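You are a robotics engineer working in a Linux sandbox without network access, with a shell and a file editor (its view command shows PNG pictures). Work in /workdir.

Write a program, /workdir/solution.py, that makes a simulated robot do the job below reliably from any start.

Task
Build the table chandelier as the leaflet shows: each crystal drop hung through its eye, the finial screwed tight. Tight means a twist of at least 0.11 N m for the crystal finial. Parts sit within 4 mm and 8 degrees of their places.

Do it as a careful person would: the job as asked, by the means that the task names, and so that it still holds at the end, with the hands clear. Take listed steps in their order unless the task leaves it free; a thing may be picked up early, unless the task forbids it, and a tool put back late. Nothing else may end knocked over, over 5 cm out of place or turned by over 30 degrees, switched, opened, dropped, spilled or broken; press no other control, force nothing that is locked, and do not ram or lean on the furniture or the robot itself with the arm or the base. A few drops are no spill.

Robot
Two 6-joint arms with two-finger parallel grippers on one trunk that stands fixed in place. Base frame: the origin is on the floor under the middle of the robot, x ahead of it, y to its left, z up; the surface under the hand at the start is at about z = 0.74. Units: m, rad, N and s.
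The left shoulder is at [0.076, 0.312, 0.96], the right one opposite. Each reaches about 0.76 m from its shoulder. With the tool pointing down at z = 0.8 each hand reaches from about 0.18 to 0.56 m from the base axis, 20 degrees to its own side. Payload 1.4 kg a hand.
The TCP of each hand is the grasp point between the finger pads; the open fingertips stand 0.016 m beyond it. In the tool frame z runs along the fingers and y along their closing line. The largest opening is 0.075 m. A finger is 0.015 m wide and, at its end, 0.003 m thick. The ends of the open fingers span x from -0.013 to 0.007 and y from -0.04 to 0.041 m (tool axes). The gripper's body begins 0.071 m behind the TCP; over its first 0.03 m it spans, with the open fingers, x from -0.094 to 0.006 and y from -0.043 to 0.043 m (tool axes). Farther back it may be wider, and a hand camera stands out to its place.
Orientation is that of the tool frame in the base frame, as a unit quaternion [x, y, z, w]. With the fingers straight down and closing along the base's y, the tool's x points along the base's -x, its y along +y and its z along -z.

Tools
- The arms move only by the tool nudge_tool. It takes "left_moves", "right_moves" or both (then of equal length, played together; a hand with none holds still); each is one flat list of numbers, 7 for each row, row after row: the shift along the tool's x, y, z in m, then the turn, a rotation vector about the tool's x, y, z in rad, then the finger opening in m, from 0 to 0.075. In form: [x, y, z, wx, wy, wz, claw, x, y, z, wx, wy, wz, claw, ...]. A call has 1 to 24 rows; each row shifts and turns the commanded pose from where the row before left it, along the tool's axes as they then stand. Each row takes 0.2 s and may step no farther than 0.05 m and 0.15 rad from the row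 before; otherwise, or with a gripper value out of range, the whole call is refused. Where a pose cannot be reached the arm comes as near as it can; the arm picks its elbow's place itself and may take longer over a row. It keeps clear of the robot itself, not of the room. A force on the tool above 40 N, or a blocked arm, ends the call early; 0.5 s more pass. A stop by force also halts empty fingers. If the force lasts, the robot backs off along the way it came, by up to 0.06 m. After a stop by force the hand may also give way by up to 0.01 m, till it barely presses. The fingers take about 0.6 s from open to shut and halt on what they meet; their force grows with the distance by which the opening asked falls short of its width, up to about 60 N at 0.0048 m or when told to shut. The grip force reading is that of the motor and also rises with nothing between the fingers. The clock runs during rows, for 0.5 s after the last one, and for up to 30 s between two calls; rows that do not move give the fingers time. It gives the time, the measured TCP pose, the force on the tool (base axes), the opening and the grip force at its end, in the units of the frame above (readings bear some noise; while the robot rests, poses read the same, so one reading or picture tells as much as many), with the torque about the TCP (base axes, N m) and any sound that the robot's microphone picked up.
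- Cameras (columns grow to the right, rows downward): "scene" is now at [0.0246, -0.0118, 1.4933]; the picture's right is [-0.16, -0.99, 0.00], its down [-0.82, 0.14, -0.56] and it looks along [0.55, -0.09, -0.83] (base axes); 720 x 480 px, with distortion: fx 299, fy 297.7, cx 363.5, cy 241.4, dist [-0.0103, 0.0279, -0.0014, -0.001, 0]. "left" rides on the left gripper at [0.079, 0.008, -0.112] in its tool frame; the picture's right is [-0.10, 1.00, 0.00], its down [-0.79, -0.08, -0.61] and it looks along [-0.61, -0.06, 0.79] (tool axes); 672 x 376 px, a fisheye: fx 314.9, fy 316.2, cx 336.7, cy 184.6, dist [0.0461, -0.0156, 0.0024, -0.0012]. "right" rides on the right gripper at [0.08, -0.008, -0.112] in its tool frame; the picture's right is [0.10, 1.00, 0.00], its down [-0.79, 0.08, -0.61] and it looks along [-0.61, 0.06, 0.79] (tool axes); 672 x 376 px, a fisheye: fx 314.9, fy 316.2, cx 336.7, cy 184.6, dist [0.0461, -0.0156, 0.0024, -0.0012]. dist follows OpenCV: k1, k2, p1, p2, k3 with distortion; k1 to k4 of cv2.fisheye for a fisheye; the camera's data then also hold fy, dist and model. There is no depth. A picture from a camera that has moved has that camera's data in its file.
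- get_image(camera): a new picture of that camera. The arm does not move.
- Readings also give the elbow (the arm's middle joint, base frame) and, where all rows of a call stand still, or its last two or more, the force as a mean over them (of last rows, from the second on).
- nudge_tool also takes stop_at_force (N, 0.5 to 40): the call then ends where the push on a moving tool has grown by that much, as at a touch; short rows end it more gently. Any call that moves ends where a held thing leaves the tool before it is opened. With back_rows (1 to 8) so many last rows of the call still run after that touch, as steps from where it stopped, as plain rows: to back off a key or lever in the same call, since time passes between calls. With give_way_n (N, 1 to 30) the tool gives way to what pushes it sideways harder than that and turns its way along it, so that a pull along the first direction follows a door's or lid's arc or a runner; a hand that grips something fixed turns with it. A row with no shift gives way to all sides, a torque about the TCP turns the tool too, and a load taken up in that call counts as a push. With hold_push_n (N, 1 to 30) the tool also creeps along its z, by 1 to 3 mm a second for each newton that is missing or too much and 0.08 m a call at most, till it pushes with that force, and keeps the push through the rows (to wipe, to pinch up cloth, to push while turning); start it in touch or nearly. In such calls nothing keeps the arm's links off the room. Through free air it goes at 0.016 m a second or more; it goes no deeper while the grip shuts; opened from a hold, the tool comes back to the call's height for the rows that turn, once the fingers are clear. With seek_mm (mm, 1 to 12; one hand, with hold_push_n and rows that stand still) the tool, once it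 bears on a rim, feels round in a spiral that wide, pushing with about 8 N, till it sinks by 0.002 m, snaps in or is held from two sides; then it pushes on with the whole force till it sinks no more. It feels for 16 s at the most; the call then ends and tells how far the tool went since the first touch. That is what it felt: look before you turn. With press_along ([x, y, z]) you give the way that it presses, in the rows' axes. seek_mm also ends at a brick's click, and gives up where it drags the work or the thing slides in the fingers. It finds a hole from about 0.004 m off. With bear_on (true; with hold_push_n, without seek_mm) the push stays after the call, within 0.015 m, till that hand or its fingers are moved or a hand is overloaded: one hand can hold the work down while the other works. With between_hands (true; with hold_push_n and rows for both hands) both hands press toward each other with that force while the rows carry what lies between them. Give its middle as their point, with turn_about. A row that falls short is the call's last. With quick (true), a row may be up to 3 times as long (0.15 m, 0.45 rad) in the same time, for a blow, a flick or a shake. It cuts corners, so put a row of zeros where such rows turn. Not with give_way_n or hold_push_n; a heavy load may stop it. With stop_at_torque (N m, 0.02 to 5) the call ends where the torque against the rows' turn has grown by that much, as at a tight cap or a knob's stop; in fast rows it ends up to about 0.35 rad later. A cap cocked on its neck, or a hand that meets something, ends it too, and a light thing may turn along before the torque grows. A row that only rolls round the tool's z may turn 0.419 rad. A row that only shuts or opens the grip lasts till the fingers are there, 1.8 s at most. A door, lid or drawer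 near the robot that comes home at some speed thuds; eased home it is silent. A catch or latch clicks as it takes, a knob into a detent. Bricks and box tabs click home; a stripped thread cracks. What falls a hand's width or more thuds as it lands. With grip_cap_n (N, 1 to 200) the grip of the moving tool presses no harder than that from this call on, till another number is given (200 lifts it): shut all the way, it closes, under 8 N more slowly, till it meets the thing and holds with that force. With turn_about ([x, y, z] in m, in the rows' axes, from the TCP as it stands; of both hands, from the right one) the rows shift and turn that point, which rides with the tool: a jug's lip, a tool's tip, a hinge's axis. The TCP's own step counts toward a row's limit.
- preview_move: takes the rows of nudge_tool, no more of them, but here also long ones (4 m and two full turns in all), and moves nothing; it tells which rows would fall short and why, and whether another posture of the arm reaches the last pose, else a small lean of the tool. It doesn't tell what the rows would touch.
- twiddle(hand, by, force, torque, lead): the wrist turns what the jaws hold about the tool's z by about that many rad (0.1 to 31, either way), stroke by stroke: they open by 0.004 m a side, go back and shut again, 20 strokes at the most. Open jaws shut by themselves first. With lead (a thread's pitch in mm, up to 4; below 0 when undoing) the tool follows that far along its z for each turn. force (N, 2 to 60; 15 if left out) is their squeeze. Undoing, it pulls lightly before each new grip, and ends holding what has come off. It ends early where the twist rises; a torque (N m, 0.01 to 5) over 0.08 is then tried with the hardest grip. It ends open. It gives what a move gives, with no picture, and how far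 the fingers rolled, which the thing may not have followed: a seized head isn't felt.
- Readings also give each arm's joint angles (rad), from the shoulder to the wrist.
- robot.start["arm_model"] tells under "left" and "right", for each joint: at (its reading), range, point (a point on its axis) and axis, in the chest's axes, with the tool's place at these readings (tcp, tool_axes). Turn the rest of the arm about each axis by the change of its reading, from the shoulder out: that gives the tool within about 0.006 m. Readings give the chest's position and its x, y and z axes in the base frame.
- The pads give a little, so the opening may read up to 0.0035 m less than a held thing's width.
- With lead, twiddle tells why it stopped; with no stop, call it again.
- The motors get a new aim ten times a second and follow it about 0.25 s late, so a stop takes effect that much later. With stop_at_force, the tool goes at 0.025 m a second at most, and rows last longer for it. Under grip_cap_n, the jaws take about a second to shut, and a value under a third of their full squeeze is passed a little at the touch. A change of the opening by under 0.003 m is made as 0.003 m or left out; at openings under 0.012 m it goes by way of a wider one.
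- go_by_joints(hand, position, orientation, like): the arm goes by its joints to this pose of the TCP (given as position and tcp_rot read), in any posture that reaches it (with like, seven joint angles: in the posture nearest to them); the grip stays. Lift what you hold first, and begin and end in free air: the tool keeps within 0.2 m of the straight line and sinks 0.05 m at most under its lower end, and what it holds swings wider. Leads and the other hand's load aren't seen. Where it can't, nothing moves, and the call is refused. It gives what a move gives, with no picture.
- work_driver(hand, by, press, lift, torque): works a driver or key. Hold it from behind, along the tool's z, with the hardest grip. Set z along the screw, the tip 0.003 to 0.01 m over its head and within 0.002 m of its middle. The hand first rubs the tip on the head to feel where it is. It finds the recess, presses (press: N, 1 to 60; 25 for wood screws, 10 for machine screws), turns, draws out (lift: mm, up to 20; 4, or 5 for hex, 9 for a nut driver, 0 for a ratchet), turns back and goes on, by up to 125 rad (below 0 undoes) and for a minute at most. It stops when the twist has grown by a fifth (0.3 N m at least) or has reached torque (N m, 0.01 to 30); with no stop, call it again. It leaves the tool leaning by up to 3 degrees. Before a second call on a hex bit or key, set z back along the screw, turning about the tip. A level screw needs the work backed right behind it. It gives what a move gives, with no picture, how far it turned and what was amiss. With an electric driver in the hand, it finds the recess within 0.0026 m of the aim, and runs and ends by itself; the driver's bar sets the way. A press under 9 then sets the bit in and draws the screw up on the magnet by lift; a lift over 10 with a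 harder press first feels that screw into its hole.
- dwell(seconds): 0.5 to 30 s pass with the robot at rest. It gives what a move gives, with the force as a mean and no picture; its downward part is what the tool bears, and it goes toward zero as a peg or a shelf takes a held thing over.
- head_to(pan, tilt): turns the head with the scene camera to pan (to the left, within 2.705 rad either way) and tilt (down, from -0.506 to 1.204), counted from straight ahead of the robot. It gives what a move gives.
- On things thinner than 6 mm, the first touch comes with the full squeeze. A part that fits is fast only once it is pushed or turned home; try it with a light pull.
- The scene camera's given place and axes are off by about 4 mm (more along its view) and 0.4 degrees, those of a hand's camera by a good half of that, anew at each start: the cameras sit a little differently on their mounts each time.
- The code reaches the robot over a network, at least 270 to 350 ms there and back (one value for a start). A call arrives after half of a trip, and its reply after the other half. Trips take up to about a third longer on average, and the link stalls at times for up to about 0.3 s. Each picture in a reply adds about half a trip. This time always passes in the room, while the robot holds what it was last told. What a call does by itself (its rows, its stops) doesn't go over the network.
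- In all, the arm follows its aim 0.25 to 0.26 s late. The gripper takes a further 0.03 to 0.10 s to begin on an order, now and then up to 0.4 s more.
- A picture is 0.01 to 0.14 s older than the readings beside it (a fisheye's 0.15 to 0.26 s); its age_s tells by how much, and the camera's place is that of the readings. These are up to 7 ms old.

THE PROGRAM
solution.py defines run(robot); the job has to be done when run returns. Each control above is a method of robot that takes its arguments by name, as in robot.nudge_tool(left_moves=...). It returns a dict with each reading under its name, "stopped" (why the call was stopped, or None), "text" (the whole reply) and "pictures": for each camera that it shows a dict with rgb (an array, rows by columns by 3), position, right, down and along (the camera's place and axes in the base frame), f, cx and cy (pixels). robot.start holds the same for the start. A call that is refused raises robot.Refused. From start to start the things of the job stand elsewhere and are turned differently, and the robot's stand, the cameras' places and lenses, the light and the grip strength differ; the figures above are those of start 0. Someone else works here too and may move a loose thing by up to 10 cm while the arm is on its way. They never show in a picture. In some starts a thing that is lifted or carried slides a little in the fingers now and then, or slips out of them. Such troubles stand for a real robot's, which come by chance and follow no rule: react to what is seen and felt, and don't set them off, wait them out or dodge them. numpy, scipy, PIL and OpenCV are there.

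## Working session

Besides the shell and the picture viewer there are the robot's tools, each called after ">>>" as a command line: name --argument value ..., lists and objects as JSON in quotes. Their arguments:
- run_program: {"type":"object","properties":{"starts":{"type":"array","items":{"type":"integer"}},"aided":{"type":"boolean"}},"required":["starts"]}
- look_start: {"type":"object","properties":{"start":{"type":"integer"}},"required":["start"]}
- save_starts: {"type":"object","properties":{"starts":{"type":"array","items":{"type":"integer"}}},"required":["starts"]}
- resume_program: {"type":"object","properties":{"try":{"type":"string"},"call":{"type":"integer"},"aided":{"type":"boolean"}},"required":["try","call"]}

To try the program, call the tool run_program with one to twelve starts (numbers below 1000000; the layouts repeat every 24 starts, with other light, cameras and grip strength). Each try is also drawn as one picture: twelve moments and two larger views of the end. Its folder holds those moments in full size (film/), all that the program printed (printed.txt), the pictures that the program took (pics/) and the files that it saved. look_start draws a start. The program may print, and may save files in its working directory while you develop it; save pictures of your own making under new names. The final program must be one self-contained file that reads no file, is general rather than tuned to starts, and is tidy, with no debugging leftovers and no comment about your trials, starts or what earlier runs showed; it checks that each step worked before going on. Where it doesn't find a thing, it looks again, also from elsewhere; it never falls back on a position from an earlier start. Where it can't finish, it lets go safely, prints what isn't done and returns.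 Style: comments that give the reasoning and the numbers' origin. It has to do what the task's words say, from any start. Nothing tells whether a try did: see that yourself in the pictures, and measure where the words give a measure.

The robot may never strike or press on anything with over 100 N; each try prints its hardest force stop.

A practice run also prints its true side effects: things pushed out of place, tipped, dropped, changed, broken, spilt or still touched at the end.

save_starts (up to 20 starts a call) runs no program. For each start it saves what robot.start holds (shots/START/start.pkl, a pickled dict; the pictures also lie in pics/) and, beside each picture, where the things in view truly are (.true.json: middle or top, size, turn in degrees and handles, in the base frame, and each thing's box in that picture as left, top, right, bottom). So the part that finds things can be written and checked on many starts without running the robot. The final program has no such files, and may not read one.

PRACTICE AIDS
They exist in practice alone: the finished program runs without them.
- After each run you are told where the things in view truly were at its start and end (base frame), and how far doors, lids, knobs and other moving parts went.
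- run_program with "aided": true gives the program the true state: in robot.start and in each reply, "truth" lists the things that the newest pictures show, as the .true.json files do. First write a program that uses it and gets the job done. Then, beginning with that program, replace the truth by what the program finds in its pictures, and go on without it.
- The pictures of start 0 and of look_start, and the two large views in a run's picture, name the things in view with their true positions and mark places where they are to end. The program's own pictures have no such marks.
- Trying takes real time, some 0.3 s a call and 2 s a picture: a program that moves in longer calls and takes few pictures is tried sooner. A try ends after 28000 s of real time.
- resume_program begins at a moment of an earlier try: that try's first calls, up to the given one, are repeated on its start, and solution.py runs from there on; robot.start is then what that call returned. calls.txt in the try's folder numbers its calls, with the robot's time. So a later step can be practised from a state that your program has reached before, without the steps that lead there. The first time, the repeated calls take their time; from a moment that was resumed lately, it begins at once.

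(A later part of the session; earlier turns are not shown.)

```bash
cd /workdir && cat src/30_vision.py src/40_belief.py
```

```text
# ---------------------------------------------------------------------------
# Seeing: a thing's outline is drawn from its parts, looked for in the picture
# over a grid of poses, and then fitted to the picture's edges.
# ---------------------------------------------------------------------------

# The colour measure that falls across the outline of each stuff, going outward.
# Outlines of other stuffs are sought as any edge of colour or brightness.
ANY, YELLOW, MAGENTA = range(3)
SHOWS_IN = {"gold": YELLOW, "wood": YELLOW, "pink": MAGENTA, "purple": MAGENTA}


def sample(image, pixels):
    """Interpolated values at an (n, m, 2) array of pixels; 0 outside the image."""
    return cv2.remap(image, pixels.astype(np.float32), None, cv2.INTER_LINEAR)


class Picture:
    def __init__(self, data, camera=None):
        self.focal = np.array([data["f"], data["fy"]])
        self.centre = np.array([data["cx"], data["cy"]])
        self.dist, self.fisheye = data["dist"], data["model"] == "fisheye"
        self.camera = camera if camera is not None else pose(
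            data["position"], Rotation.from_matrix(np.c_[data["right"], data["down"], data["along"]]).as_matrix())
        self.rgb = data["rgb"].astype(np.float32)
        red, green, blue = cv2.split(self.rgb)
        # Colour measures are taken relative to the brightness, so that shade and
        # gleam change them little; the 70 keeps dark places from counting too much.
        light = ((red + green + blue) / 3 + 70) * 0.75
        self.measures = {ANY: 0.6 * np.log(self.rgb + 25),
                         YELLOW: ((red + green) / 2 - blue) / light,
                         MAGENTA: 1.5 * ((red + blue) / 2 - green) / light}
        self.clear = np.zeros(red.shape, np.uint8)      # 1 where the gripper hides nothing
        self.clear[4:-4, 4:-4] = 1
        self.fields = {}

    @property
    def eye(self):
        return self.camera[:3, 3]

    def project(self, points):
        x, y, z = np.moveaxis((points - self.eye) @ self.camera[:3, :3], -1, 0)
        k = self.dist
        if self.fisheye:
            r = np.hypot(x, y) + 1e-9
            a = np.arctan2(r, z)
            s = a * a
            gain = a * (1 + s * (k[0] + s * (k[1] + s * (k[2] + s * k[3])))) / r
            x, y = x * gain, y * gain
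        else:
            x, y = np.clip([x, y] / np.maximum(z, 1e-3), -2, 2)
            s = x * x + y * y
            gain = 1 + s * (k[0] + s * (k[1] + s * k[4]))
            x, y = (x * gain + 2 * k[2] * x * y + k[3] * (s + 2 * x * x),
                    y * gain + 2 * k[3] * x * y + k[2] * (s + 2 * y * y))
        return np.stack([x, y], -1) * self.focal + self.centre

    def across(self, points, outward):
        """Pixels of outline points, the outward direction there, and pixels per metre along it."""
        pixels = self.project(points)
        step = (self.project(points + 1e-4 * outward) - pixels) / 1e-4
        return pixels, unit(step), norm(step)

    def look_up(self, image, pixels):
        column, row = np.moveaxis(np.rint(pixels).astype(np.intp), -1, 0)
        return image[np.clip(row, 0, image.shape[0] - 1), np.clip(column, 0, image.shape[1] - 1)]

    def hide(self, parts, T, margin=3):
        cover = np.zeros_like(self.clear)
        for part in parts:
            paint(cover, [self.project(silhouette(part, T, self)[0])], 1)
        self.clear[cv2.dilate(cover, np.ones((2 * margin + 1,) * 2, np.uint8)) > 0] = 0
        self.fields = {}

    def field(self, measure, blur):
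        """The edges' directions as complex numbers of size up to 1, so that a faint
        edge counts nearly as much as a strong one. Edges that may go either way
        have their angle doubled: clutter then adds up to nothing for them too."""
        if (measure, blur) not in self.fields:
            smooth = cv2.GaussianBlur(self.measures[measure], (0, 0), max(0.7, 0.6 * blur))
            slope = -(cv2.Sobel(smooth, -1, 1, 0) + 1j * cv2.Sobel(smooth, -1, 0, 1)) / 8
            if measure == ANY:
                field = (slope ** 2).sum(2) / ((np.abs(slope) ** 2).sum(2) + (0.02 / blur) ** 2)
            else:
                field = slope / np.hypot(np.abs(slope), 0.08 / blur)
            field = field * self.clear
            self.fields[measure, blur] = cv2.GaussianBlur(field.real, (0, 0), 0.4 * blur) \
                + 1j * cv2.GaussianBlur(field.imag, (0, 0), 0.4 * blur)
        return self.fields[measure, blur]

    def glitter(self):
        """How much fine detail there is at each pixel: 0.25 for the camera's grain, up to 1."""
        if "glitter" not in self.fields:
            grey = np.log(self.rgb.mean(2) + 25)
            detail = np.abs(cv2.GaussianBlur(grey, (0, 0), 0.7) - cv2.GaussianBlur(grey, (0, 0), 1.5))
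            detail = cv2.GaussianBlur(detail, (0, 0), 1.2)
            self.fields["glitter"] = np.where(self.clear, detail / (detail + 3 * np.median(detail) + 1e-4), np.nan)
        return self.fields["glitter"]


def paint(image, loops, value):
    cv2.fillPoly(image, [np.rint(8 * loop).astype(np.int32) for loop in loops if len(loop)], value, shift=3)


def silhouette(part, T, picture, spacing=3.0):
    """Points round a part's outline, `spacing` pixels apart, and the outward directions."""
    points = carry(T @ part.at, part.points) - picture.eye
    middle = points.mean(0)
    flat = points @ turn_between(Z, middle)
    hull = cv2.convexHull((flat[:, :2] / np.maximum(flat[:, 2:], 1e-3)).astype(np.float32), returnPoints=False).ravel()
    loop = points[np.r_[hull, hull[0]]]
    along = np.r_[0, np.cumsum(norm(np.diff(unit(loop), axis=0)))]
    count = max(8, int(along[-1] * picture.focal[0] / spacing))
    where = np.interp((np.arange(count) + 0.5) * along[-1] / count, along, np.arange(len(loop)))
    first = np.minimum(where.astype(int), len(hull) - 1)
    side = loop[first + 1] - loop[first]
    points = loop[first] + (where - first)[:, None] * side
    outward = unit(np.cross(points, side))
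    return points + picture.eye, outward * -np.sign(outward @ middle)[:, None]


def opening_outline(part, T, picture, spacing=3.0):
    """The same for what is seen through a ring: the near half of its hole's upper
    edge and the far half of its lower edge, as far as neither hides the other."""
    T = T @ part.at
    eye, height = carry(inverse(T), picture.eye), 2 * part.half[2] - 0.7 * MM      # the hole is chamfered
    overlap = height * norm(eye[:2]) / max(eye[2], 1e-6) / (2 * part.hole)
    if overlap > 0.7:
        return np.empty((0, 3)), np.empty((0, 3))
    count = max(3, int(2 * np.arccos(overlap) * part.hole * picture.focal[0] / norm(eye) / spacing))
    arc = radial(np.arctan2(eye[1], eye[0]) + np.arccos(overlap) * np.linspace(-1, 1, count + 2)[1:-1])
    points = np.vstack([part.hole * arc + height * Z, -part.hole * arc])
    inward = unit(np.cross(points - eye, np.cross(Z, points)))
    inward *= -np.sign(np.sum(inward[:, :2] * points[:, :2], 1))[:, None]
    return carry(T, points), inward @ T[:3, :3].T


class Outline:
    """The stretches of a thing's outline that should show in a picture, in the
    thing's frame. All parts, with those of `others` (pairs of parts and pose),
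    are painted from far to near; a stretch counts where nothing covers it and
    what lies behind it is of another colour."""

    def __init__(self, picture, parts, T, others=(), spacing=3.0):
        drawn = [(part, T, True) for part in parts]
        drawn += [(part, where, False) for more, where in others for part in more]
        # Along a ray, what is nearer the camera's height is nearer the camera.
        ways = np.array([carry(where @ part.at, part.middle) for part, where, _ in drawn]) - picture.eye
        drawn = [drawn[k] for k in np.argsort(-np.abs(ways[:, 2]) - 0.1 * norm(ways))]
        layers, stuffs, found = np.zeros(picture.clear.shape, np.int16), [""], []
        for part, where, own in drawn:
            loops = [silhouette(part, where, picture, spacing)]
            if part.hole:
                loops.append(opening_outline(part, where, picture, spacing))
            if part.stuff != "glass" or part.trust:
                paint(layers, [picture.project(points) for points, _ in loops], len(stuffs))
            if own and part.trust:
                found += [np.c_[points, outward, np.tile([len(stuffs), SHOWS_IN.get(part.stuff, ANY), part.trust],
                                                         (len(points), 1))] for points, outward in loops]
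            stuffs.append(str(SHOWS_IN.get(part.stuff, part.stuff)))
        found, stuffs = np.vstack(found), np.array(stuffs)
        layer = found[:, 6].astype(int)
        pixels, normals, _ = picture.across(found[:, :3], found[:, 3:6])
        inside, outside = (picture.look_up(layers, pixels + step * normals) for step in (-1.5, 2.0))
        found = found[(inside <= layer) & (outside <= layer) & ((stuffs[outside] != stuffs[layer]) | (outside == layer))]
        self.points, self.outward = carry(inverse(T), found[:, :3]), found[:, 3:6] @ T[:3, :3]
        self.measure, self.trust = found[:, 7].astype(int), found[:, 8]

    def at(self, T):
        return carry(T, self.points), self.outward @ T[:3, :3].T

    def scores(self, picture, T, shifts, blur, most=120):
        """How well the picture's edges bear the outline out (1: fully) for each shift."""
        points, outward = self.at(T)
        chosen = np.unique(np.linspace(0, len(points) - 1, min(most, len(points))).astype(int))
        total = np.zeros(len(shifts))
        for measure in np.unique(self.measure[chosen]):
            some = chosen[self.measure[chosen] == measure]
            pixels, normals, _ = picture.across(points[some] + shifts[:, None], outward[some])
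            direction = (normals[..., 0] - 1j * normals[..., 1]) ** (2 if measure == ANY else 1)
            total += (picture.look_up(picture.field(measure, blur), pixels) * direction).real.sum(1)
        return total / max(len(chosen), 1)

    def glitters(self, picture, T, shifts, most=48):
        """For each shift, how much more fine detail there is just inside the outline than a little outside. Cut
        glass has a faint edge but glitters all along it, as a shadow does not; uneven rims count for less."""
        chosen = np.unique(np.linspace(0, len(self.points) - 1, min(most, len(self.points))).astype(int))
        points, outward = (values[chosen] for values in self.at(T))
        inside, outside = (picture.look_up(picture.glitter(), picture.project(points + way * outward + shifts[:, None]))
                           for way in mm(-1, 4.5))
        contrast = np.nan_to_num(inside - outside)
        return contrast.mean(1) - contrast.std(1) / 2

    def edges(self, picture, T, reach):
        """For each point: how many pixels outward the best edge within `reach` lies, its
        strength, how the point's pixel goes with a change of pose, and whether it's in view."""
        points, outward = self.at(T)
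        pixels, normals, scale = picture.across(points, outward)
        steps = np.arange(-reach - 1.5, reach + 1.6, 0.5)
        lines = pixels[:, None] + steps[:, None] * normals[:, None]
        falls = np.zeros((len(points), len(steps) - 4))
        for measure in np.unique(self.measure):
            values = sample(picture.measures[measure], lines[self.measure == measure])
            fall = values[:, :-4] - values[:, 4:]
            falls[self.measure == measure] = norm(fall) if measure == ANY else fall
        steps = steps[3:-3]
        before, here, after = falls[:, :-2], falls[:, 1:-1], falls[:, 2:]
        peaks = np.where((here >= before) & (here > after), here, 0)
        best = np.arange(len(points)), np.argmax(peaks * np.exp(-0.4 * (steps / reach) ** 2), 1)
        fine = 0.25 * (before - after)[best] / np.minimum((before - 2 * here + after)[best], -1e-6)
        offsets = steps[best[1]] + np.clip(fine, -0.25, 0.25)
        in_view = picture.look_up(picture.clear, pixels) > 0
        slopes = scale[:, None] * np.c_[outward, np.cross(points - T[:3, 3], outward)]
        return offsets, np.maximum(peaks[best], 0), slopes, in_view


class Fit:
    """The pose that best agrees with the picture's edges and with what was known
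    before (`expected`, with covariance `doubt`), begun from `start`.
    `share` is the part of the outline in view that has an edge within a pixel."""

    def __init__(self, picture, parts, expected, doubt, start=None, others=(), reaches=(4, 2.5, 1.5, 1.5)):
        self.pose, self.doubt = expected if start is None else start, doubt
        self.share = self.count = self.in_view = 0
        # A seventh unknown: blur makes all of an outline look up to half a pixel fatter or thinner.
        known = np.zeros((7, 7))
        known[:6, :6], known[6, 6] = np.linalg.inv(doubt), 1 / 0.4 ** 2
        for round_, reach in enumerate(reaches):
            if round_ < 2:
                self.outline = Outline(picture, parts, self.pose, others)
            if len(self.outline.points) < 6:
                return
            offsets, strength, slopes, in_view = self.outline.edges(picture, self.pose, reach)
            slopes = np.c_[slopes, np.ones(len(slopes))]
            sure = in_view * self.outline.trust * np.clip(strength / 0.15, 0, 1) ** 2
            # An edge is good to a third of a pixel; neighbours err alike, so that all
            # together count as no more than some thirty independent ones.
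            sure = sure / 0.33 ** 2 / max(3, sure.sum() / 30)
            off = np.r_[change_between(expected, self.pose), 0]
            change = np.zeros(7)
            for width in np.geomspace(reach, 0.35 * reach, 4):
                weights = sure / (1 + ((offsets - slopes @ change) / width) ** 2) ** 2
                normal = known + slopes.T @ (weights[:, None] * slopes)
                change = np.linalg.solve(normal, slopes.T @ (weights * offsets) - known @ off)
            self.pose, self.doubt = changed(self.pose, change[:6]), np.linalg.inv(normal)[:6, :6]
        agreed = in_view & (strength > 0.05) & (np.abs(offsets - slopes @ change) < 1)
        self.count, self.in_view = agreed.sum(), in_view.sum()
        self.share = self.count / max(self.in_view, 1)


def best_fit(fits):
    return max(fits, key=lambda fit: fit.count * fit.share)


def grid(reach, step):
    """Level shifts, `step` apart, within `reach` (one number, or one for x and one for y)."""
    xs, ys = (step * np.arange(-int(r / step), int(r / step) + 1) for r in np.broadcast_to(reach, 2))
    return np.stack(np.meshgrid(xs, ys, [0.0]), -1).reshape(-1, 3)


def search(picture, parts, poses, shifts, step, keep=1, apart=0.02):
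    """The best of all `poses` moved by all `shifts` (which lie `step` apart), as a list
    of up to `keep` pairs of score and pose, no two nearer than `apart`."""
    blur = max(1.0, round(1.4 * step * picture.focal[0] / norm(poses[0][:3, 3] - picture.eye)) / 2)
    scores = np.array([Outline(picture, parts, T).scores(picture, T, shifts, blur) for T in poses])
    which, scores, best = scores.argmax(0), scores.max(0), []
    while len(best) < keep and scores.max() > 0:
        k = scores.argmax()
        best.append((scores[k], shifted(poses[which[k]], shifts[k])))
        scores[norm(shifts - shifts[k]) < apart] = 0
    return best


def locate(picture, parts, expected, doubt, others=()):
    """Fit a thing that is known roughly. Where the doubt spans more pixels than
    a fit pulls in, it is first searched for across the view, at several
    distances and turns, and the best three finds are fitted."""
    way = expected[:3, 3] - picture.eye
    axes = turn_between(Z, way)
    sideways, upways, depth = np.sqrt(np.diag(axes.T @ doubt[:3, :3] @ axes))
    step = 2.5 * norm(way) / picture.focal[0]
    size = max(norm(carry(part.at, part.middle)[:2]) for part in parts)
    swing = np.sqrt(doubt[5, 5]) * size
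    if max(sideways, upways, swing) < step / 2:
        return Fit(picture, parts, expected, doubt, others=others)
    depths = grid([min(1.5 * depth, 0.03), 0], 0.05 * norm(way))[:, 0]
    yaws = grid([2.5 * swing, 0], 1.5 * step)[:, 0] / max(size, step)
    shifts = grid(np.minimum(3.5 * np.array([sideways, upways]), 0.06), step) @ axes.T
    finds = [find for d in depths for yaw in yaws for find in
             search(picture, parts, [changed(expected, np.r_[d * unit(way), yaw * Z])], shifts, step)]
    finds = sorted(finds, key=lambda find: -find[0])[:3] or [(0, expected)]
    return best_fit(Fit(picture, parts, expected, doubt, start, others, (6, 4, 2.5, 1.5, 1.5)) for _, start in finds)


def spread(shift, turn_):
    """A covariance from the standard deviations of a shift (mm) and a turn (degrees)."""
    return np.diag(np.r_[np.broadcast_to(shift, 3) * MM, np.broadcast_to(turn_, 3) * DEG] ** 2)


# ---------------------------------------------------------------------------
# Knowing where things are. The arms' readings are off by millimetres and
# degrees, so one Kalman filter estimates each arm's errors together with the
# things' poses, and every picture improves both.
# ---------------------------------------------------------------------------

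class Belief:
    def __init__(self):
        self.values, self.doubt = np.zeros(0), np.zeros((0, 0))

    def add(self, deviations, values=0.0):
        """New unknowns with these standard deviations; returns their indices."""
        known, count = len(self.values), len(deviations)
        self.values = np.r_[self.values, np.broadcast_to(values, count)]
        self.doubt = np.pad(self.doubt, (0, count))
        self.doubt[known:, known:] = np.diag(np.square(deviations))
        return np.arange(known, known + count)

    def fade(self, indices, kept, doubt):
        """Keep only a share of these unknowns, and add new doubt about them."""
        self.values[indices] *= kept
        self.doubt[indices] *= kept
        self.doubt[:, indices] *= kept
        self.doubt[np.ix_(indices, indices)] += doubt

    def measure(self, slopes, surprise, deviation):
        """Take in that `slopes @ values` was found `surprise` larger than believed."""
        shared = self.doubt @ slopes
        gain = shared / (slopes @ shared + deviation ** 2)
        self.values += gain * surprise
        self.doubt -= np.outer(gain, shared)


class ArmModel:
    """Where an arm's tool and camera truly are at given readings. A joint's true
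    angle is its reading, plus an offset, plus sag under the arm's weight, less
    its backlash in the direction it last went, plus a remainder that is only
    valid near the present posture."""

    DRIFT = 0.0015      # rad: the size of that remainder
    STEP = 0.0006       # rad: readings come in steps of 0.1 degrees

    def __init__(self, name, start, belief):
        self.name, self.belief = name, belief
        self.linkage = Linkage(start["arm_model"][name], np.array(start["chest position"]))
        self.side = 1 if name == "left" else -1
        # The camera's nominal place and axes on the gripper, from the robot's description.
        self.nominal_mount = pose(mm(79.5, 7.9 * self.side, -112), Rotation.from_euler(
            "ZYZ", [180 + 5.6 * self.side, 37.73, -90], degrees=True).as_matrix())
        self.offset = belief.add([0.02, 0.02, 0.02, 0.05, 0.04, 0.05])
        self.sag = belief.add([1e-5, 0.0015, 0.002, 0.008, 0.01, 1e-5], [0, 0.0008, 0.0008, 0.004, 0, 0])
        self.backlash = belief.add(np.full(6, 0.0008), [0.0017, 0.0015, 0.0005, 0.0007, 0.001, 0.0011])
        self.remainder = belief.add(np.full(6, self.DRIFT))
        self.mount_error = belief.add(np.r_[mm(2, 2, 3), np.full(3, 0.25 * DEG)])
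        self.base_error = belief.add(np.r_[mm(12, 6, 6), 0.005, 0.007, 1e-5])
        self.q = self.linkage.angles(start[name + "_joint angles"])
        self.last_way = np.zeros(6)     # -1 to 1: where each joint stands within its backlash

    def moved_to(self, q):
        self.last_way = self.way_after(self.last_way, q - self.q)
        kept = np.exp(-norm(q - self.q) / 0.6)
        self.belief.fade(self.remainder, kept, (1 - kept ** 2) * self.DRIFT ** 2 * np.eye(6))
        self.q = q

    @staticmethod
    def way_after(way, step):
        return np.clip(way + step / 0.003, -1, 1)

    def errors(self, q, way):
        v = self.belief.values
        return v[self.offset] + v[self.sag] * self.linkage.weight_torques(q) - v[self.backlash] * way + v[self.remainder]

    def solve(self, T):
        """True joint angles for a true tool pose, and the room that the readings then have."""
        q, room = self.linkage.solve(inverse(self.stand) @ T)
        read = q - self.belief.values[self.offset]
        return q, min(room, (read - self.linkage.limits[:, 0]).min(), (self.linkage.limits[:, 1] - read).min())

    def frames(self):
        T, points, axes = self.linkage.forward(self.q + self.errors(self.q, self.last_way))
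        stand = self.stand
        return stand @ T, carry(stand, points), axes @ stand[:3, :3].T

    @property
    def stand(self):
        """How the whole arm stands off its nominal place."""
        return changed(pose(self.linkage.base), self.belief.values[self.base_error]) @ pose(-self.linkage.base)

    @property
    def tool(self):
        return self.frames()[0]

    @property
    def mount(self):
        error = self.belief.values[self.mount_error]
        return self.nominal_mount @ pose(error[:3], turn(error[3:]))

    @property
    def camera(self):
        return self.tool @ self.mount

    def slopes(self, place, of_arm=True):
        """How a frame at `place` that rides on the camera changes with each unknown."""
        T, points, axes = self.frames()
        camera = T @ self.mount
        slopes, R = np.zeros((6, len(self.belief.values))), camera[:3, :3]
        slopes[:, self.mount_error] = np.block([[R, np.cross(R.T, place - camera[:3, 3]).T], [0 * R, R]])
        if of_arm:
            joints = np.c_[np.cross(axes, place - points), axes].T
            slopes[:, self.offset] = slopes[:, self.remainder] = joints
            slopes[:, self.sag] = joints * self.linkage.weight_torques(self.q)
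            slopes[:, self.backlash] = -joints * self.last_way
            slopes[:, self.base_error] = np.eye(6)
            slopes[:3, self.base_error[3:]] = np.cross(np.eye(3), place - points[0]).T
        return slopes


class Thing:
    """A rigid thing whose pose is among the belief's unknowns."""

    def __init__(self, name, parts, belief, symmetry=2 * np.pi, hold=None):
        self.name, self.parts, self.belief, self.hold = name, parts, belief, hold
        self.symmetry = symmetry        # the turn after which it looks the same; 0 if it is round
        self.guess, self.error = np.eye(4), belief.add(np.full(6, 0.01))
        self.lost = True                # it has to be looked for; until then it keeps its last pose
        self.base = None                # the thing that it rests on and moves with
        self.seat = None                # once it was let go in its place: its proper pose in that one's frame
        self.built_in = False           # and that was checked

    @property
    def pose(self):
        return changed(self.guess, self.belief.values[self.error])

    @property
    def place(self):
        return self.pose[:3, 3]

    @property
    def lies(self):
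        return tilt_of(self.pose) > 30 * DEG

    @property
    def root(self):
        return self if self.base is None else self.base.root

    @property
    def home(self):
        """Its pose if it, and all below it, stood in the middle of their play."""
        return self.pose if self.seat is None else self.base.home @ self.seat

    def rest_on(self, base, seat=None):
        self.base, self.seat = base, seat

    def put(self, T, doubt, base=None, seat=None):
        """Believe it to be at T; on a base it shares that one's doubt besides."""
        self.guess, self.lost = T, False
        self.rest_on(base, seat)
        self.belief.fade(self.error, 0.0, doubt)
        if base is not None:
            link, known = self.follows(base), self.belief.doubt
            shared = link @ known[base.error]
            known[self.error] += shared
            known[:, self.error] += shared.T
            known[np.ix_(self.error, self.error)] += shared[:, base.error] @ link.T

    def follows(self, base):
        """How its pose changes with that of a base that carries it."""
        return np.block([[np.eye(3), np.cross(np.eye(3), self.place - base.place).T], [np.zeros((3, 3)), np.eye(3)]])

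    def shake(self, doubt, riders=()):
        """It may have been moved this much, and its riders with it."""
        things = [self, *riders]
        links = np.vstack([thing.follows(self) for thing in things])
        self.belief.fade(np.concatenate([thing.error for thing in things]), 1.0, links @ doubt @ links.T)


class Sighting:
    """What the belief expects of a thing in an arm's picture, and the way to
    take in what was found there."""

    def __init__(self, arm, thing):
        self.arm, self.thing = arm, thing
        self.expected = self.seen_pose()
        slopes = -arm.slopes(self.expected[:3, 3], of_arm=thing is not None)
        if thing is not None:
            slopes[:, thing.error] = np.eye(6)
        self.shared = arm.belief.doubt @ slopes.T
        self.explained = slopes @ self.shared
        joints = slopes[:, arm.offset]
        self.doubt = self.explained + arm.STEP ** 2 * joints @ joints.T + spread(0.1, 0.03)

    def seen_pose(self):
        """With no thing, the sighting is of the arm's own fingers."""
        return self.arm.tool if self.thing is None else self.thing.pose

    def allows(self, fit):
        """A find more than five standard deviations off is wrong, or of a thing that was moved."""
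        shift = fit.pose[:3, 3] - self.expected[:3, 3]
        return shift @ np.linalg.solve(self.doubt[:3, :3], shift) < 5 ** 2

    def take_in(self, fit):
        belief, weight = self.arm.belief, np.linalg.inv(self.doubt)
        gain = self.shared @ weight
        aim = changed(self.expected, self.explained @ weight @ change_between(self.expected, fit.pose))
        aim = inverse(self.arm.camera) @ aim
        for _ in range(3):      # the first corrections are too large for one linear step
            belief.values += gain @ change_between(self.seen_pose(), self.arm.camera @ aim)
        belief.doubt -= gain @ (self.doubt - fit.doubt) @ gain.T
        belief.doubt = (belief.doubt + belief.doubt.T) / 2
```

```bash
cd /workdir && cat src/50_hand.py
```

```text
# ---------------------------------------------------------------------------
# Moving an arm. Its joints are soft and stick, so each is led by as much as its
# friction holds it back, and the readings at the end of each move teach how
# much that is.
# ---------------------------------------------------------------------------

class Trouble(Exception):
    """A step did not go as planned."""


class NoWay(Trouble):
    """A move was not made, as it is out of reach or would hit something."""


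class Lost(Trouble):
    def __init__(self, thing):
        super().__init__(f"the {thing.name} is not where it was believed to be")
        self.thing = thing


class Missed(Trouble):
    def __init__(self, thing):
        super().__init__(f"the fingers missed the {thing.name}")
        self.thing = thing


def surface(parts, spacing):
    """Points all over these parts, about `spacing` apart, their corners included."""
    corners, found = [], []
    for part in parts:
        points = carry(part.at, part.points)
        (corners if len(points) <= 8 else found).append(points)
        for a, b, c in points[ConvexHull(points).simplices]:
            steps = np.linspace(0, 1, int(2 * max(norm(b - a), norm(c - a)) / spacing) + 2)
            u, v = (w[np.add.outer(steps, steps) < 1.0001] for w in np.meshgrid(steps, steps))
            found.append(a + np.outer(u, b - a) + np.outer(v, c - a))
    found = np.vstack(found)
    return np.vstack([*corners, found[np.unique(np.floor(found / spacing), axis=0, return_index=True)[1]]])


def eased(path, lengths, per_row):
    """Rows along a path of joint angles, starting and ending slowly, at most `per_row` of its length each."""
    along = np.r_[0, np.cumsum(lengths)]
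    times = np.linspace(0, 1, max(2, int(np.ceil(1.5 * along[-1] / per_row))) + 1)
    return np.transpose([np.interp(along[-1] * times ** 2 * (3 - 2 * times), along, joint) for joint in path.T])


class Hold:
    """How a thing is gripped: the point of it that comes between the pads, how far that lies beyond the TCP
    along the fingers, its width, the room left on either side before closing, the squeeze and its weight in N."""

    def __init__(self, height, beyond, width, margin, force, weight):
        self.height, self.beyond, self.width, self.force, self.weight = height, beyond, width, force, weight
        self.opening = width + 2 * margin

    def grip(self, pitch):
        """The tool's pose in the thing's frame."""
        return pose(self.height * Z, attitude(0, pitch)) @ pose(-self.beyond * Z)

    def fits(self, opening):
        """The pads give by up to 3.5 mm."""
        return -4 * MM < opening - self.width < 2.5 * MM


STEM_HOLD = Hold(0.145, 3 * MM, STEM_SIDE, 8 * MM, 200, 7.2)
LARGE_STAR_HOLD = Hold(14 * MM, 10 * MM, 2 * HUB_RADIUS, 7 * MM, 35, 0.95)
SMALL_STAR_HOLD = Hold(14 * MM, 10 * MM, 2 * HUB_RADIUS, 7 * MM, 35, 0.5)
SPACER_HOLD = Hold(3 * MM, 7 * MM, 2 * SPACER_RADIUS, 7 * MM, 25, 0.45)
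FINIAL_HOLD = Hold(0, 7 * MM, 2 * FINIAL_RADIUS, 8 * MM, 25, 0.4)
BEAD_HOLD = Hold(0, 11 * MM, 2 * BEAD_RADIUS, 6 * MM, 45, 0.15)      # firmly, or the bead rolls between the pads


class Load:
    """What a hand holds: a thing and its riders, its pose in the tool's frame, and what it rested on."""

    def __init__(self, things, parts, grip, origin):
        self.things, self.thing, self.parts, self.grip, self.origin = things, things[0], parts, grip, origin
        self.weight = sum(thing.hold.weight for thing in things)
        self.taken = grip       # as it was gripped, or last found to have slid to
        self.fitting = None     # where it is going
        self.points = surface(parts, 6 * MM)


class Drive(Belief):
    """By how much each joint's command has to lead it, in rad: a bias, its friction
    in the way it goes, and the sag under a load. The first values were measured."""

    STIFFNESS = np.array([80, 80, 80, 10, 10, 10])      # N m a rad
    SAG = np.array([0, 0.5, 0.6, 0, 7, 0]) * 1e-3       # rad for each N m of the arm's own weight
    BINDING = np.array([0, 1.6, 1.1, 4, 0, 0]) * 1e-3   # rad more of friction for each N m that a joint bears

    def __init__(self, linkage):
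        super().__init__()
        self.linkage = linkage
        self.bias = self.add(np.full(6, 0.0015))
        self.friction = self.add(np.full(6, 0.0015), np.array([5.5, 8.5, 6.2, 8, 10, 8.5]) * 1e-3)
        self.weight = self.add([0.0])

    def bear(self, newtons):
        self.fade(self.weight, 0.0, [[(0.1 * newtons) ** 2]])
        self.values[self.weight] = newtons

    def jacobian(self, q):
        T, points, axes = self.linkage.forward(q)
        return np.c_[np.cross(axes, T[:3, 3] - points), axes].T

    def scatter(self, q):
        """Each move misses by 0.7 mm at the tool and 0.0015 rad in each joint. These are the joints' shares of it."""
        return np.c_[0.7 * MM * np.linalg.inv(self.jacobian(q))[:, :3], 0.0015 * np.eye(6)]

    def slopes(self, q, way):
        return np.c_[np.eye(6), np.diag(way), self.jacobian(q)[2] / self.STIFFNESS]

    def lead(self, q, way):
        own, slopes = self.linkage.weight_torques(q), self.slopes(q, way)
        borne = own + self.values[self.weight] * slopes[:, -1] * self.STIFFNESS
        return slopes @ self.values - self.SAG * own + self.BINDING * np.abs(borne) * way

    def learn(self, q, way, short, moved, last_step):
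        """A joint that stayed put tells something only if it was led enough to move; one that came in fast, little."""
        self.fade(self.bias, 1.0, 0.0002 ** 2 * np.eye(6))
        before, deviations = self.values.copy(), np.hypot(norm(self.scatter(q)), 0.1 * last_step)
        for k, slopes in enumerate(self.slopes(q, way)):
            if way[k] and (moved[k] or short[k] * way[k] > 0):
                self.measure(slopes, np.clip(short[k], -0.02, 0.02) - slopes @ (self.values - before), deviations[k])


class Hand(ArmModel):
    OPEN = 0.075
    ROWS = 24               # at most, in one call
    LAG = np.array([0, 0, 0, 0.7, 0.7, 0.6])     # rows by which the wrist's joints trail the others
    FINGER_POINTS = surface(gripper_parts(0, 1)[-3:], 6 * MM)
    BODY_POINTS = surface(gripper_parts(0, 1)[:2] + CAMERA_PARTS + [FINGER_RACKS], 9 * MM)

    def __init__(self, name, robot, belief):
        super().__init__(name, robot.start, belief)
        self.robot, self.load, self.drive = robot, None, Drive(self.linkage)
        self.reply = robot.start
        self.command = self.read_pose()
        self.claw = self.OPEN
        self.calibrated = False
        self.whence = self.tool     # where it was before its last call
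        self.safe_height = 0.0      # while it works in a tight place: how far it has to rise to be free

    @property
    def opening(self):
        return self.reply[self.name + "_gripper_width"]

    @property
    def true_q(self):
        return self.q + self.errors(self.q, self.last_way)

    @property
    def held(self):
        """The pose of its load."""
        return self.tool @ self.load.grip

    def bearing(self, place):
        """The direction in which the arm points to reach a place."""
        return np.arctan2(*(place - self.linkage.base)[1::-1])

    def read_pose(self):
        return pose(self.reply[self.name + "_position"], Rotation.from_quat(self.reply[self.name + "_tcp_rot"]).as_matrix())

    def read(self, reply, by_way_of=()):
        """Take in a reply. The readings planned on the way tell which way each joint last went."""
        self.reply = reply
        q = self.linkage.angles(reply[self.name + "_joint angles"])
        for k, planned in enumerate(by_way_of):
            self.moved_to(planned + (q - by_way_of[-1]) * k / len(by_way_of))
        self.moved_to(q)

    def anchor(self):
        """Rows are steps from the commanded pose, which no reading tells. Where it
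        is in doubt, it is set anew to where the hand stands."""
        self.command = self.read_pose()
        self.read(self.robot.go_by_joints(hand=self.name, position=self.command[:3, 3].tolist(),
                                          orientation=Rotation.from_matrix(self.command[:3, :3]).as_quat().tolist(),
                                          like=self.reply[self.name + "_joint angles"]))

    def send(self, commands, by_way_of=(), **options):
        """Command these poses, one a row. The robot rounds rows to four decimals, so the same is done here."""
        rows, self.whence = [], self.tool
        for T in commands:
            before, change = self.command, change_between(self.command, T)
            count = int(max(norm(change[:3]) / 0.048, norm(change[3:]) / 0.145)) + 1
            for k in range(1, count + 1):
                step = change_between(np.eye(4), inverse(self.command) @ changed(before, change * k / count)).round(4)
                self.command = self.command @ changed(np.eye(4), step)
                rows.append([*step, self.claw])
        for first in range(0, len(rows), self.ROWS):
            moves = np.ravel(rows[first:first + self.ROWS]).tolist()
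            reply = self.robot.nudge_tool(**{self.name + "_moves": moves}, **options)
            if reply["stopped"] or "out of reach" in reply["text"]:
                self.read(reply)
                raise Trouble(f"the {self.name} arm was stopped: {reply['stopped'] or 'out of reach'}")
        self.read(reply, by_way_of)
        if self.load and not self.load.thing.hold.fits(self.opening):
            raise Trouble(f"the {self.load.thing.name} has slipped out")

    def follow(self, path, free=True):
        """Go through these true joint angles, one a row, the first being the present
        ones. A move is `free` if neither the hand nor its load is meant to touch anything."""
        path, start = np.vstack([path, path[-1], path[-1]]), self.q
        lash, way, readings, commands = self.last_way, np.zeros(6), [], []
        idle = np.ptp(path, axis=0) < self.STEP
        for before, q, after in zip(np.vstack([path[0], path]), path, path[1:]):
            # The slack is taken up a row ahead, and a joint that stops stays led the way it went.
            step = np.where(idle, 0, after - q)
            way = np.where(np.abs(step) > 5e-5, np.sign(step), way)
            lash = np.where(way == 0, lash, way)
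            readings.append(np.where(idle, self.q, q - self.errors(q, lash)))
            commands.append(readings[-1] + self.drive.lead(q, way) + self.LAG * (after - before) / 2)
        # The last row lets up, so that nothing creeps on while a picture is taken.
        commands += [commands[-1], readings[-1] + self.drive.lead(path[-1], 0 * way)]
        self.send([self.linkage.forward(q)[0] for q in commands], readings)
        if free:
            short = readings[-1] - self.q
            # In free air, the worst of thousands of moves misses by 15 mm.
            if norm(self.drive.jacobian(self.q)[:3] @ short) > 18 * MM:
                raise Trouble(f"the {self.name} arm does not get where it is sent")
            self.drive.learn(self.q, way, short, np.abs(self.q - start) > 0.002, path[-3] - path[-4])

    def rest(self):
        """Stop pressing on anything: aim at where the hand stands."""
        self.send([self.linkage.forward(self.q + self.drive.lead(self.q, np.zeros(6)))[0]])

    def lengths(self, path):
        """Of a path's steps, as the way of the tool plus 0.2 m for each rad that it turns."""
        poses = [self.linkage.forward(q)[0] for q in path]
        changes = np.array([change_between(a, b) for a, b in zip(poses, poses[1:])])
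        return np.hypot(norm(changes[:, :3]), 0.2 * norm(changes[:, 3:])) + 1e-9

    def run(self, path, speed, free=True):
        """Along a dense path of true joint angles, at up to `speed` m a second."""
        lengths = self.lengths(path)
        # A way too long for one call is gone in pieces that each start and end slowly.
        pieces = int(1.5 * lengths.sum() / (0.2 * speed) / (self.ROWS - 6)) + 1
        ends = np.searchsorted(np.cumsum(lengths), np.arange(1, pieces) * lengths.sum() / pieces) + 1
        for first, last in zip([0, *ends], [*ends, len(lengths)]):
            self.follow(eased(path[first:last + 1], lengths[first:last], 0.2 * speed), free)

    def line(self, start, end):
        """True joint angles along the straight way between two tool poses, or None if out of reach."""
        change = change_between(start, end)
        count = int(max(norm(change[:3]) / (8 * MM), norm(change[3:]) / 0.05)) + 2
        solved = [self.solve(changed(start, change * share)) for share in np.linspace(0, 1, count)]
        if min(room for _, room in solved[1:]) > 0.02:
            return np.array([q for q, _ in solved])

    def slide(self, T, speed=0.06, free=True):
        """Go straight to a true pose."""
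        path = self.line(self.tool, T)
        if path is None:
            raise NoWay(f"a pose is out of the {self.name} arm's reach")
        self.run(path, speed, free)

    def swing(self, T, pivot, angle, speed):
        """From pose T round the vertical through a point."""
        angles = np.linspace(0, angle, int(abs(angle) / (5 * DEG)) + 2)
        self.run(np.array([self.solve(swung(T, pivot, a))[0] for a in angles]), speed, free=False)

    def rises(self, newtons):
        """Whether the hand makes half of the way that this upward force would take it. The arm is stiffer
        along the fingers than across, so merely aiming higher would also drag a fixed thing sideways."""
        height, lever = self.tool[2, 3], self.drive.jacobian(self.q)[2]
        step = newtons * lever / self.drive.STIFFNESS
        self.run(np.linspace(self.true_q, self.true_q + step, 5), 0.025, free=False)
        return self.tool[2, 3] - height > lever @ step / 2

    def miss(self, T, point):
        """The shift that takes a point of the tool to where it would be at pose T, and
        the turn that is missing, as the shift which it causes 25 mm away."""
        tool = self.tool
        return np.r_[carry(T, point) - carry(tool, point), 0.025 * change_between(tool, T)[3:]]

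    def off(self, T, point=(0, 0, 0)):
        return norm(self.miss(T, point))

    def settle(self, T, within=0.8 * MM, point=(0, 0, 0), upright=1.0, tries=6):
        """Correct what a move has missed. Each joint that moves adds its own scatter, so only
        those are moved that are worth it. `upright` is how much an error in height counts."""
        weights = np.array([1, 1, upright, 1, 1, 1])
        for _ in range(tries):
            miss = weights * self.miss(T, point)
            if norm(miss) <= within:
                return
            if norm(miss) > 6 * MM:
                self.slide(T)
                continue
            tool, points, axes = self.frames()
            effects = weights * np.c_[np.cross(axes, carry(tool, point) - points), 0.025 * axes]
            options, scatter = [], self.drive.scatter(self.q)
            for chosen in np.array(list(product((0, 1), repeat=6))[1:]):
                some = chosen[:, None] * effects
                steps = np.linalg.solve(some @ some.T + 1e-4 * np.eye(6), some @ miss)
                options.append((norm(miss - steps @ some) ** 2 + np.sum((some.T @ scatter) ** 2), steps))
            left, steps = min(options, key=lambda option: option[0])
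            if left > 0.8 * miss @ miss:
                return
            self.follow([self.true_q, self.true_q + steps])

    def set_claw(self, opening, force=None):
        self.claw = opening
        self.send([self.command] * (3 if force else 1), **({"grip_cap_n": force} if force else {}))

    def hull(self, opening, with_load=True):
        """Points on the gripper and its load in the tool's frame, and how much room each needs beyond the rest."""
        finger = self.FINGER_POINTS + opening / 2 * Y
        points = [finger, finger * [1, -1, 1], self.BODY_POINTS * [1, self.side, 1]]
        if self.load and with_load:
            points.append(carry(self.load.grip, self.load.points))
        extra = [np.clip(-0.08 * some[:, 2] - 1 * MM, 0, 8 * MM) * (k < 3) for k, some in enumerate(points)]
        return np.vstack(points), np.concatenate(extra)

    def links(self):
        """The whole arm as an obstacle to the other one: parts in the base frame."""
        T, points, _ = self.frames()
        parts = [part.moved(T) for part in gripper_parts(self.opening, self.side) + CAMERA_PARTS]
        return parts + [block("dark", mm(-45, 45), mm(-45, 45), (-0.03, norm(b - a) + 0.03), pose(a, turn_between(Z, b - a)))
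                        for a, b in zip(points[1:4], points[2:5])]
```

```bash
cd /workdir && cat src/60_workshop.py
```

```text
# ---------------------------------------------------------------------------
# The workshop: the things, looking at them, and ways that keep clear of them.
# ---------------------------------------------------------------------------

GOOD_SHARE = 0.6        # right fits bear out 0.7 of an outline or more, wrong ones little over half at best
FAINT_SHARE = 0.45      # glass, and white beads before the white leaflet, show less of theirs
WIDE_BERTH = 30 * MM    # more clearance than this is worth no detour


def on_table(shift, yaw):
    """The doubt about a thing that stands on something level (mm, degrees)."""
    return spread((shift, shift, 0.3), (0.05, 0.05, yaw))


def good_share(parts):
    return FAINT_SHARE if parts[0].stuff in ("glass", "white") else GOOD_SHARE


def turned_doubt(doubt, R):
    both = np.kron(np.eye(2), R)
    return both @ doubt @ both.T


class Drop(Thing):
    def __init__(self, colour, hole, rack):
        super().__init__(colour + " drop", drop_parts(colour), rack.belief, 0, BEAD_HOLD)
        self.colour, self.slot = colour, pose(rack_place(colour, hole))
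        self.put(rack.pose @ self.slot, np.zeros((6, 6)), rack)

    def rest_on(self, base, seat=None):
        super().rest_on(base, seat)
        self.parts = drop_parts(self.colour, alone=base is None)


class Workshop:
    def __init__(self, robot):
        self.robot, self.belief = robot, Belief()
        self.left, self.right = Hand("left", robot, self.belief), Hand("right", robot, self.belief)
        self.things = []
        self.foot = self.add("foot", foot_parts(with_stem=False), 0, STEM_HOLD)
        self.large_star = self.add("large star", star_parts([*EYES["pink"], *EYES["clear"]]), np.pi / 2, LARGE_STAR_HOLD)
        self.small_star = self.add("small star", star_parts(EYES["purple"]), np.pi / 2, SMALL_STAR_HOLD)
        self.spacer = self.add("spacer", spacer_parts(), 0, SPACER_HOLD)
        self.finial = self.add("finial", finial_parts(), 0, FINIAL_HOLD)
        self.rack = self.add("rack", rack_parts())
        self.mat = self.add("mat", mat_parts())
        self.leaflet = self.add("leaflet", leaflet_parts())
        self.drops = [Drop(colour, hole, self.rack) for colour, hole in product(RACK_ROWS, range(4))]
        self.things += self.drops
        self.table_edge = None
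        self.failures = 0           # of the present step
        self.chance = np.random.default_rng(0)
        self.foot_ready = False     # its pose is known exactly, and it stands where the work is to be done

    def add(self, name, parts, *more):
        self.things.append(Thing(name, parts, self.belief, *more))
        return self.things[-1]

    def other(self, hand):
        return self.left if hand is self.right else self.right

    def placed(self, but=()):
        held = [thing for hand in (self.left, self.right) if hand.load for thing in hand.load.things]
        return [thing for thing in self.things if thing not in (*but, *held)]

    def riders(self, base):
        direct = [thing for thing in self.things if thing.base is base]
        return direct + [rider for thing in direct for rider in self.riders(thing)]

    def whole(self, thing):
        """Its parts and those of its riders, in its frame."""
        return thing.parts + [part.moved(inverse(thing.pose) @ rider.pose)
                              for rider in self.riders(thing) for part in rider.parts]

    def shake(self, thing, doubt):
        thing.shake(doubt, self.riders(thing))

    def relocate(self, thing, T, doubt):
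        """It is now at T, and its riders have gone with it."""
        motion = T @ inverse(thing.pose)
        riders = [(rider, motion @ rider.pose) for rider in self.riders(thing)]
        thing.put(T, doubt)
        for rider, where in riders:
            rider.put(where, spread(0.5, 0.7), rider.base, rider.seat)

    # Looking with a hand's camera.

    def snap(self, hand):
        return Picture(self.robot.get_image(camera=hand.name)["pictures"][hand.name], hand.camera)

    def look(self, hand, *things):
        """Take a picture, improve the belief with these things, and return it and those that were seen."""
        picture = self.snap(hand)
        picture.hide(gripper_parts(hand.opening, hand.side), hand.tool)
        return picture, [thing for thing in things if self.sight(hand, picture, thing)]

    def sight(self, hand, picture, thing):
        """True if the picture shows the thing where it may be, False if it doesn't, None if too little of it is in view."""
        # The rack's wood is plain; it is the beads in it that show its place well.
        group = [thing, *self.riders(thing)] if thing is self.rack else [thing]
        others = [(other.parts, other.pose) for other in self.placed(group) if other not in (self.mat, self.leaflet)]
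        if hand.load:
            others.append((hand.load.parts, hand.tool @ hand.load.grip))
        picture.camera = hand.camera
        sighting = Sighting(hand, thing)
        fit = locate(picture, self.whole(thing) if len(group) > 1 else thing.parts, sighting.expected, sighting.doubt, others)
        # A faint scrap of an outline will do where it is looked for within a few millimetres only.
        vague = np.sqrt(np.trace(sighting.doubt[:3, :3]))
        if fit.in_view < max(16, 0.25 * len(fit.outline.points) * (vague > 6 * MM)):
            return None
        if fit.share < (good_share(thing.parts) if vague > 4 * MM else FAINT_SHARE) or not sighting.allows(fit):
            return False
        sighting.take_in(fit)
        picture.camera = hand.camera
        return True

    def see_fingers(self, hand):
        """The fingers' own outline tells how the camera sits on the gripper."""
        sighting = Sighting(hand, None)
        fit = locate(self.snap(hand), gripper_parts(hand.opening, hand.side), sighting.expected, sighting.doubt)
        if fit.share >= GOOD_SHARE:
            sighting.take_in(fit)

    def viewpoints(self, hand, target, distance, yaw, pitch):
        """Tool poses that show a point in the free part of the picture beyond the
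        fingertips, those nearest to the wish first. Yaw counts from the arm's own direction."""
        options = []
        for far, side, lean in product((0, -0.03, 0.03, -0.06, 0.06, 0.1), range(-90, 91, 15), range(-15, 61, 15)):
            R = attitude(hand.bearing(target) + side * DEG, lean * DEG)
            T = pose(target - R @ ((distance + far) * unit([-0.4, 0, 1]) + hand.mount[:3, 3]), R)
            options.append((np.hypot(side - yaw, 2 * (lean - pitch)) + 500 * abs(far), T))
        return [T for _, T in sorted(options, key=lambda option: option[0])]

    def go_to_view(self, hand, target, distance=0.22, yaw=0, pitch=15):
        for T in self.viewpoints(hand, target, distance, yaw, pitch):
            if self.leeway(hand, [T]) >= WIDE_BERTH:
                with suppress(NoWay):
                    return self.travel(hand, T)
        raise NoWay(f"the {hand.name} hand finds no place to look from")

    # Looking with the scene camera.

    def overview(self):
        for hand in (self.left, self.right):
            self.park(hand)
        self.robot.head_to(pan=-0.1, tilt=0.95)
        return Picture(self.robot.get_image(camera="scene")["pictures"]["scene"])

    @staticmethod
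    def scan(picture, parts, height, yaws, xs=(0.28, 0.78), ys=(-0.62, 0.58)):
        """The best fit of a thing that stands anywhere in this part of the table. It is
        gone through in tiles, as a thing's outline changes with the side it is seen from."""
        finds, step = [], 7 * MM
        for y in np.arange(ys[0] + 0.15, ys[1], 0.3):
            poses = [standing((np.mean(xs), y, height), yaw) for yaw in yaws]
            finds += search(picture, parts, poses, grid((np.ptp(xs) / 2, 0.155), step), step, keep=2)
        return best_fit(Fit(picture, parts, T, on_table(10, 6)) for _, T in sorted(finds, key=lambda find: -find[0])[:4])

    @staticmethod
    def front_edge(picture, y, nearest_thing):
        """The x of the table's front edge near y: the sharpest change in a strip that ends before the things."""
        xs = np.arange(0.17, nearest_thing, 2 * MM)
        points = np.stack(np.meshgrid(xs, y + np.linspace(-0.06, 0.06, 13), [TABLE]), -1)[:, :, 0]
        values = sample(picture.measures[ANY], picture.project(points))
        changes = np.median(norm(values[:, 4:] - values[:, :-4]), axis=0)
        return xs[2:-2][np.flatnonzero(changes > min(0.25, 0.7 * changes.max()))[-1]]

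    # Keeping clear.

    def clearances(self, hand, path, opening=None, ignore=(), with_load=True):
        """For each posture, the least gap to the table, the things and the other arm, up to a wide berth."""
        points, extra = hand.hull(hand.opening if opening is None else opening, with_load)
        stand, along = hand.stand, np.linspace(2, 4, 9)
        cloud = []
        for q in path:
            T, joints, _ = hand.linkage.forward(q)
            forearm = np.transpose([np.interp(along, range(6), column) for column in joints.T])
            cloud.append(carry(stand, np.vstack([carry(T, points), forearm])))
        cloud, extra = np.vstack(cloud), np.tile(np.r_[extra, np.full(len(along), 45 * MM)], len(path))
        gaps = cloud[:, 2] - TABLE
        obstacles = [(thing.parts, thing.pose) for thing in self.placed(ignore)]
        obstacles += [(BODY_PARTS, np.eye(4)), (self.other(hand).links(), np.eye(4))]
        for parts, T in obstacles:
            corners = carry(T, np.vstack([carry(part.at, part.points) for part in parts]))
            low, high = corners.min(0), corners.max(0)
            near = np.arange(len(cloud))
            for axis in (2, 1, 0):
                near = near[np.abs(cloud[near, axis] - (low + high)[axis] / 2) < (high - low)[axis] / 2 + WIDE_BERTH + extra[near]]
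            if len(near):
                local = carry(inverse(T), cloud[near])
                gaps[near] = np.min([gaps[near], *(part.distance(local) for part in parts)], axis=0)
        return np.minimum((gaps - extra).reshape(len(path), -1).min(1), WIDE_BERTH)

    def leeway(self, hand, poses, *how, **more):
        """The least clearance over these tool poses; far below 0 if one is out of easy reach."""
        solved = [hand.solve(T) for T in poses]
        if min(room for _, room in solved) < 0.08:
            return -1.0
        return self.clearances(hand, [q for q, _ in solved], *how, **more).min()

    def raised(self, hand, q, by):
        """A posture with the tool higher up. High up the wrist cannot point straight
        down, so the tool leans forward, or else is drawn in, as far as the reach needs."""
        T = hand.stand @ hand.linkage.forward(q)[0]
        outward = radial(hand.bearing(T[:3, 3]))
        for back, lean in sorted(product(np.arange(0, 0.2, 0.02), (0, 12, 24, 36)), key=lambda way: way[0] + way[1] * 1.5 * MM):
            higher, room = hand.solve(changed(T, np.r_[by * Z - back * outward, lean * DEG * np.cross(outward, Z)]))
            if room > 0.08:
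                return higher
        return q

    def route(self, hand, goal):
        """A path by the joints, which cannot leave the reach: straight, or rising at either end
        or both, whichever is shortest when coming near anything counts as a long way round."""
        start, best, least = hand.true_q, None, np.inf
        tightest = min(self.clearances(hand, [start, goal]).min() - 1 * MM, 8 * MM)
        for up, down in sorted(product((0, 0.04, 0.09, 0.16, 0.24), repeat=2), key=sum):
            corners = np.array([start, self.raised(hand, start, up), self.raised(hand, goal, down), goal])
            path = np.vstack([np.linspace(a, b, int(np.abs(b - a).max() / 0.04) + 1, endpoint=False)
                              for a, b in zip(corners, corners[1:])] + [goal])
            lengths = hand.lengths(path)
            if lengths.sum() < least:
                gaps = self.clearances(hand, path)
                cost = lengths @ (1 + 30 * (1 - gaps[1:] / WIDE_BERTH) ** 2)
                if gaps.min() >= tightest and cost < least:
                    best, least = path, cost
        return best

    def travel(self, hand, T, speed=0.25):
        goal, room = hand.solve(T)
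        path = self.route(hand, goal) if room > 0.02 else None
        if path is None:
            raise NoWay(f"the {hand.name} hand finds no free way")
        hand.run(path, speed)

    def park(self, hand):
        """High up at its own side, where it hides nothing from the scene camera."""
        T = pose((0.22, 0.53 * hand.side, 1.0), attitude(45 * DEG * hand.side, 0))
        if hand.off(T) > 0.02:
            self.travel(hand, T)
```

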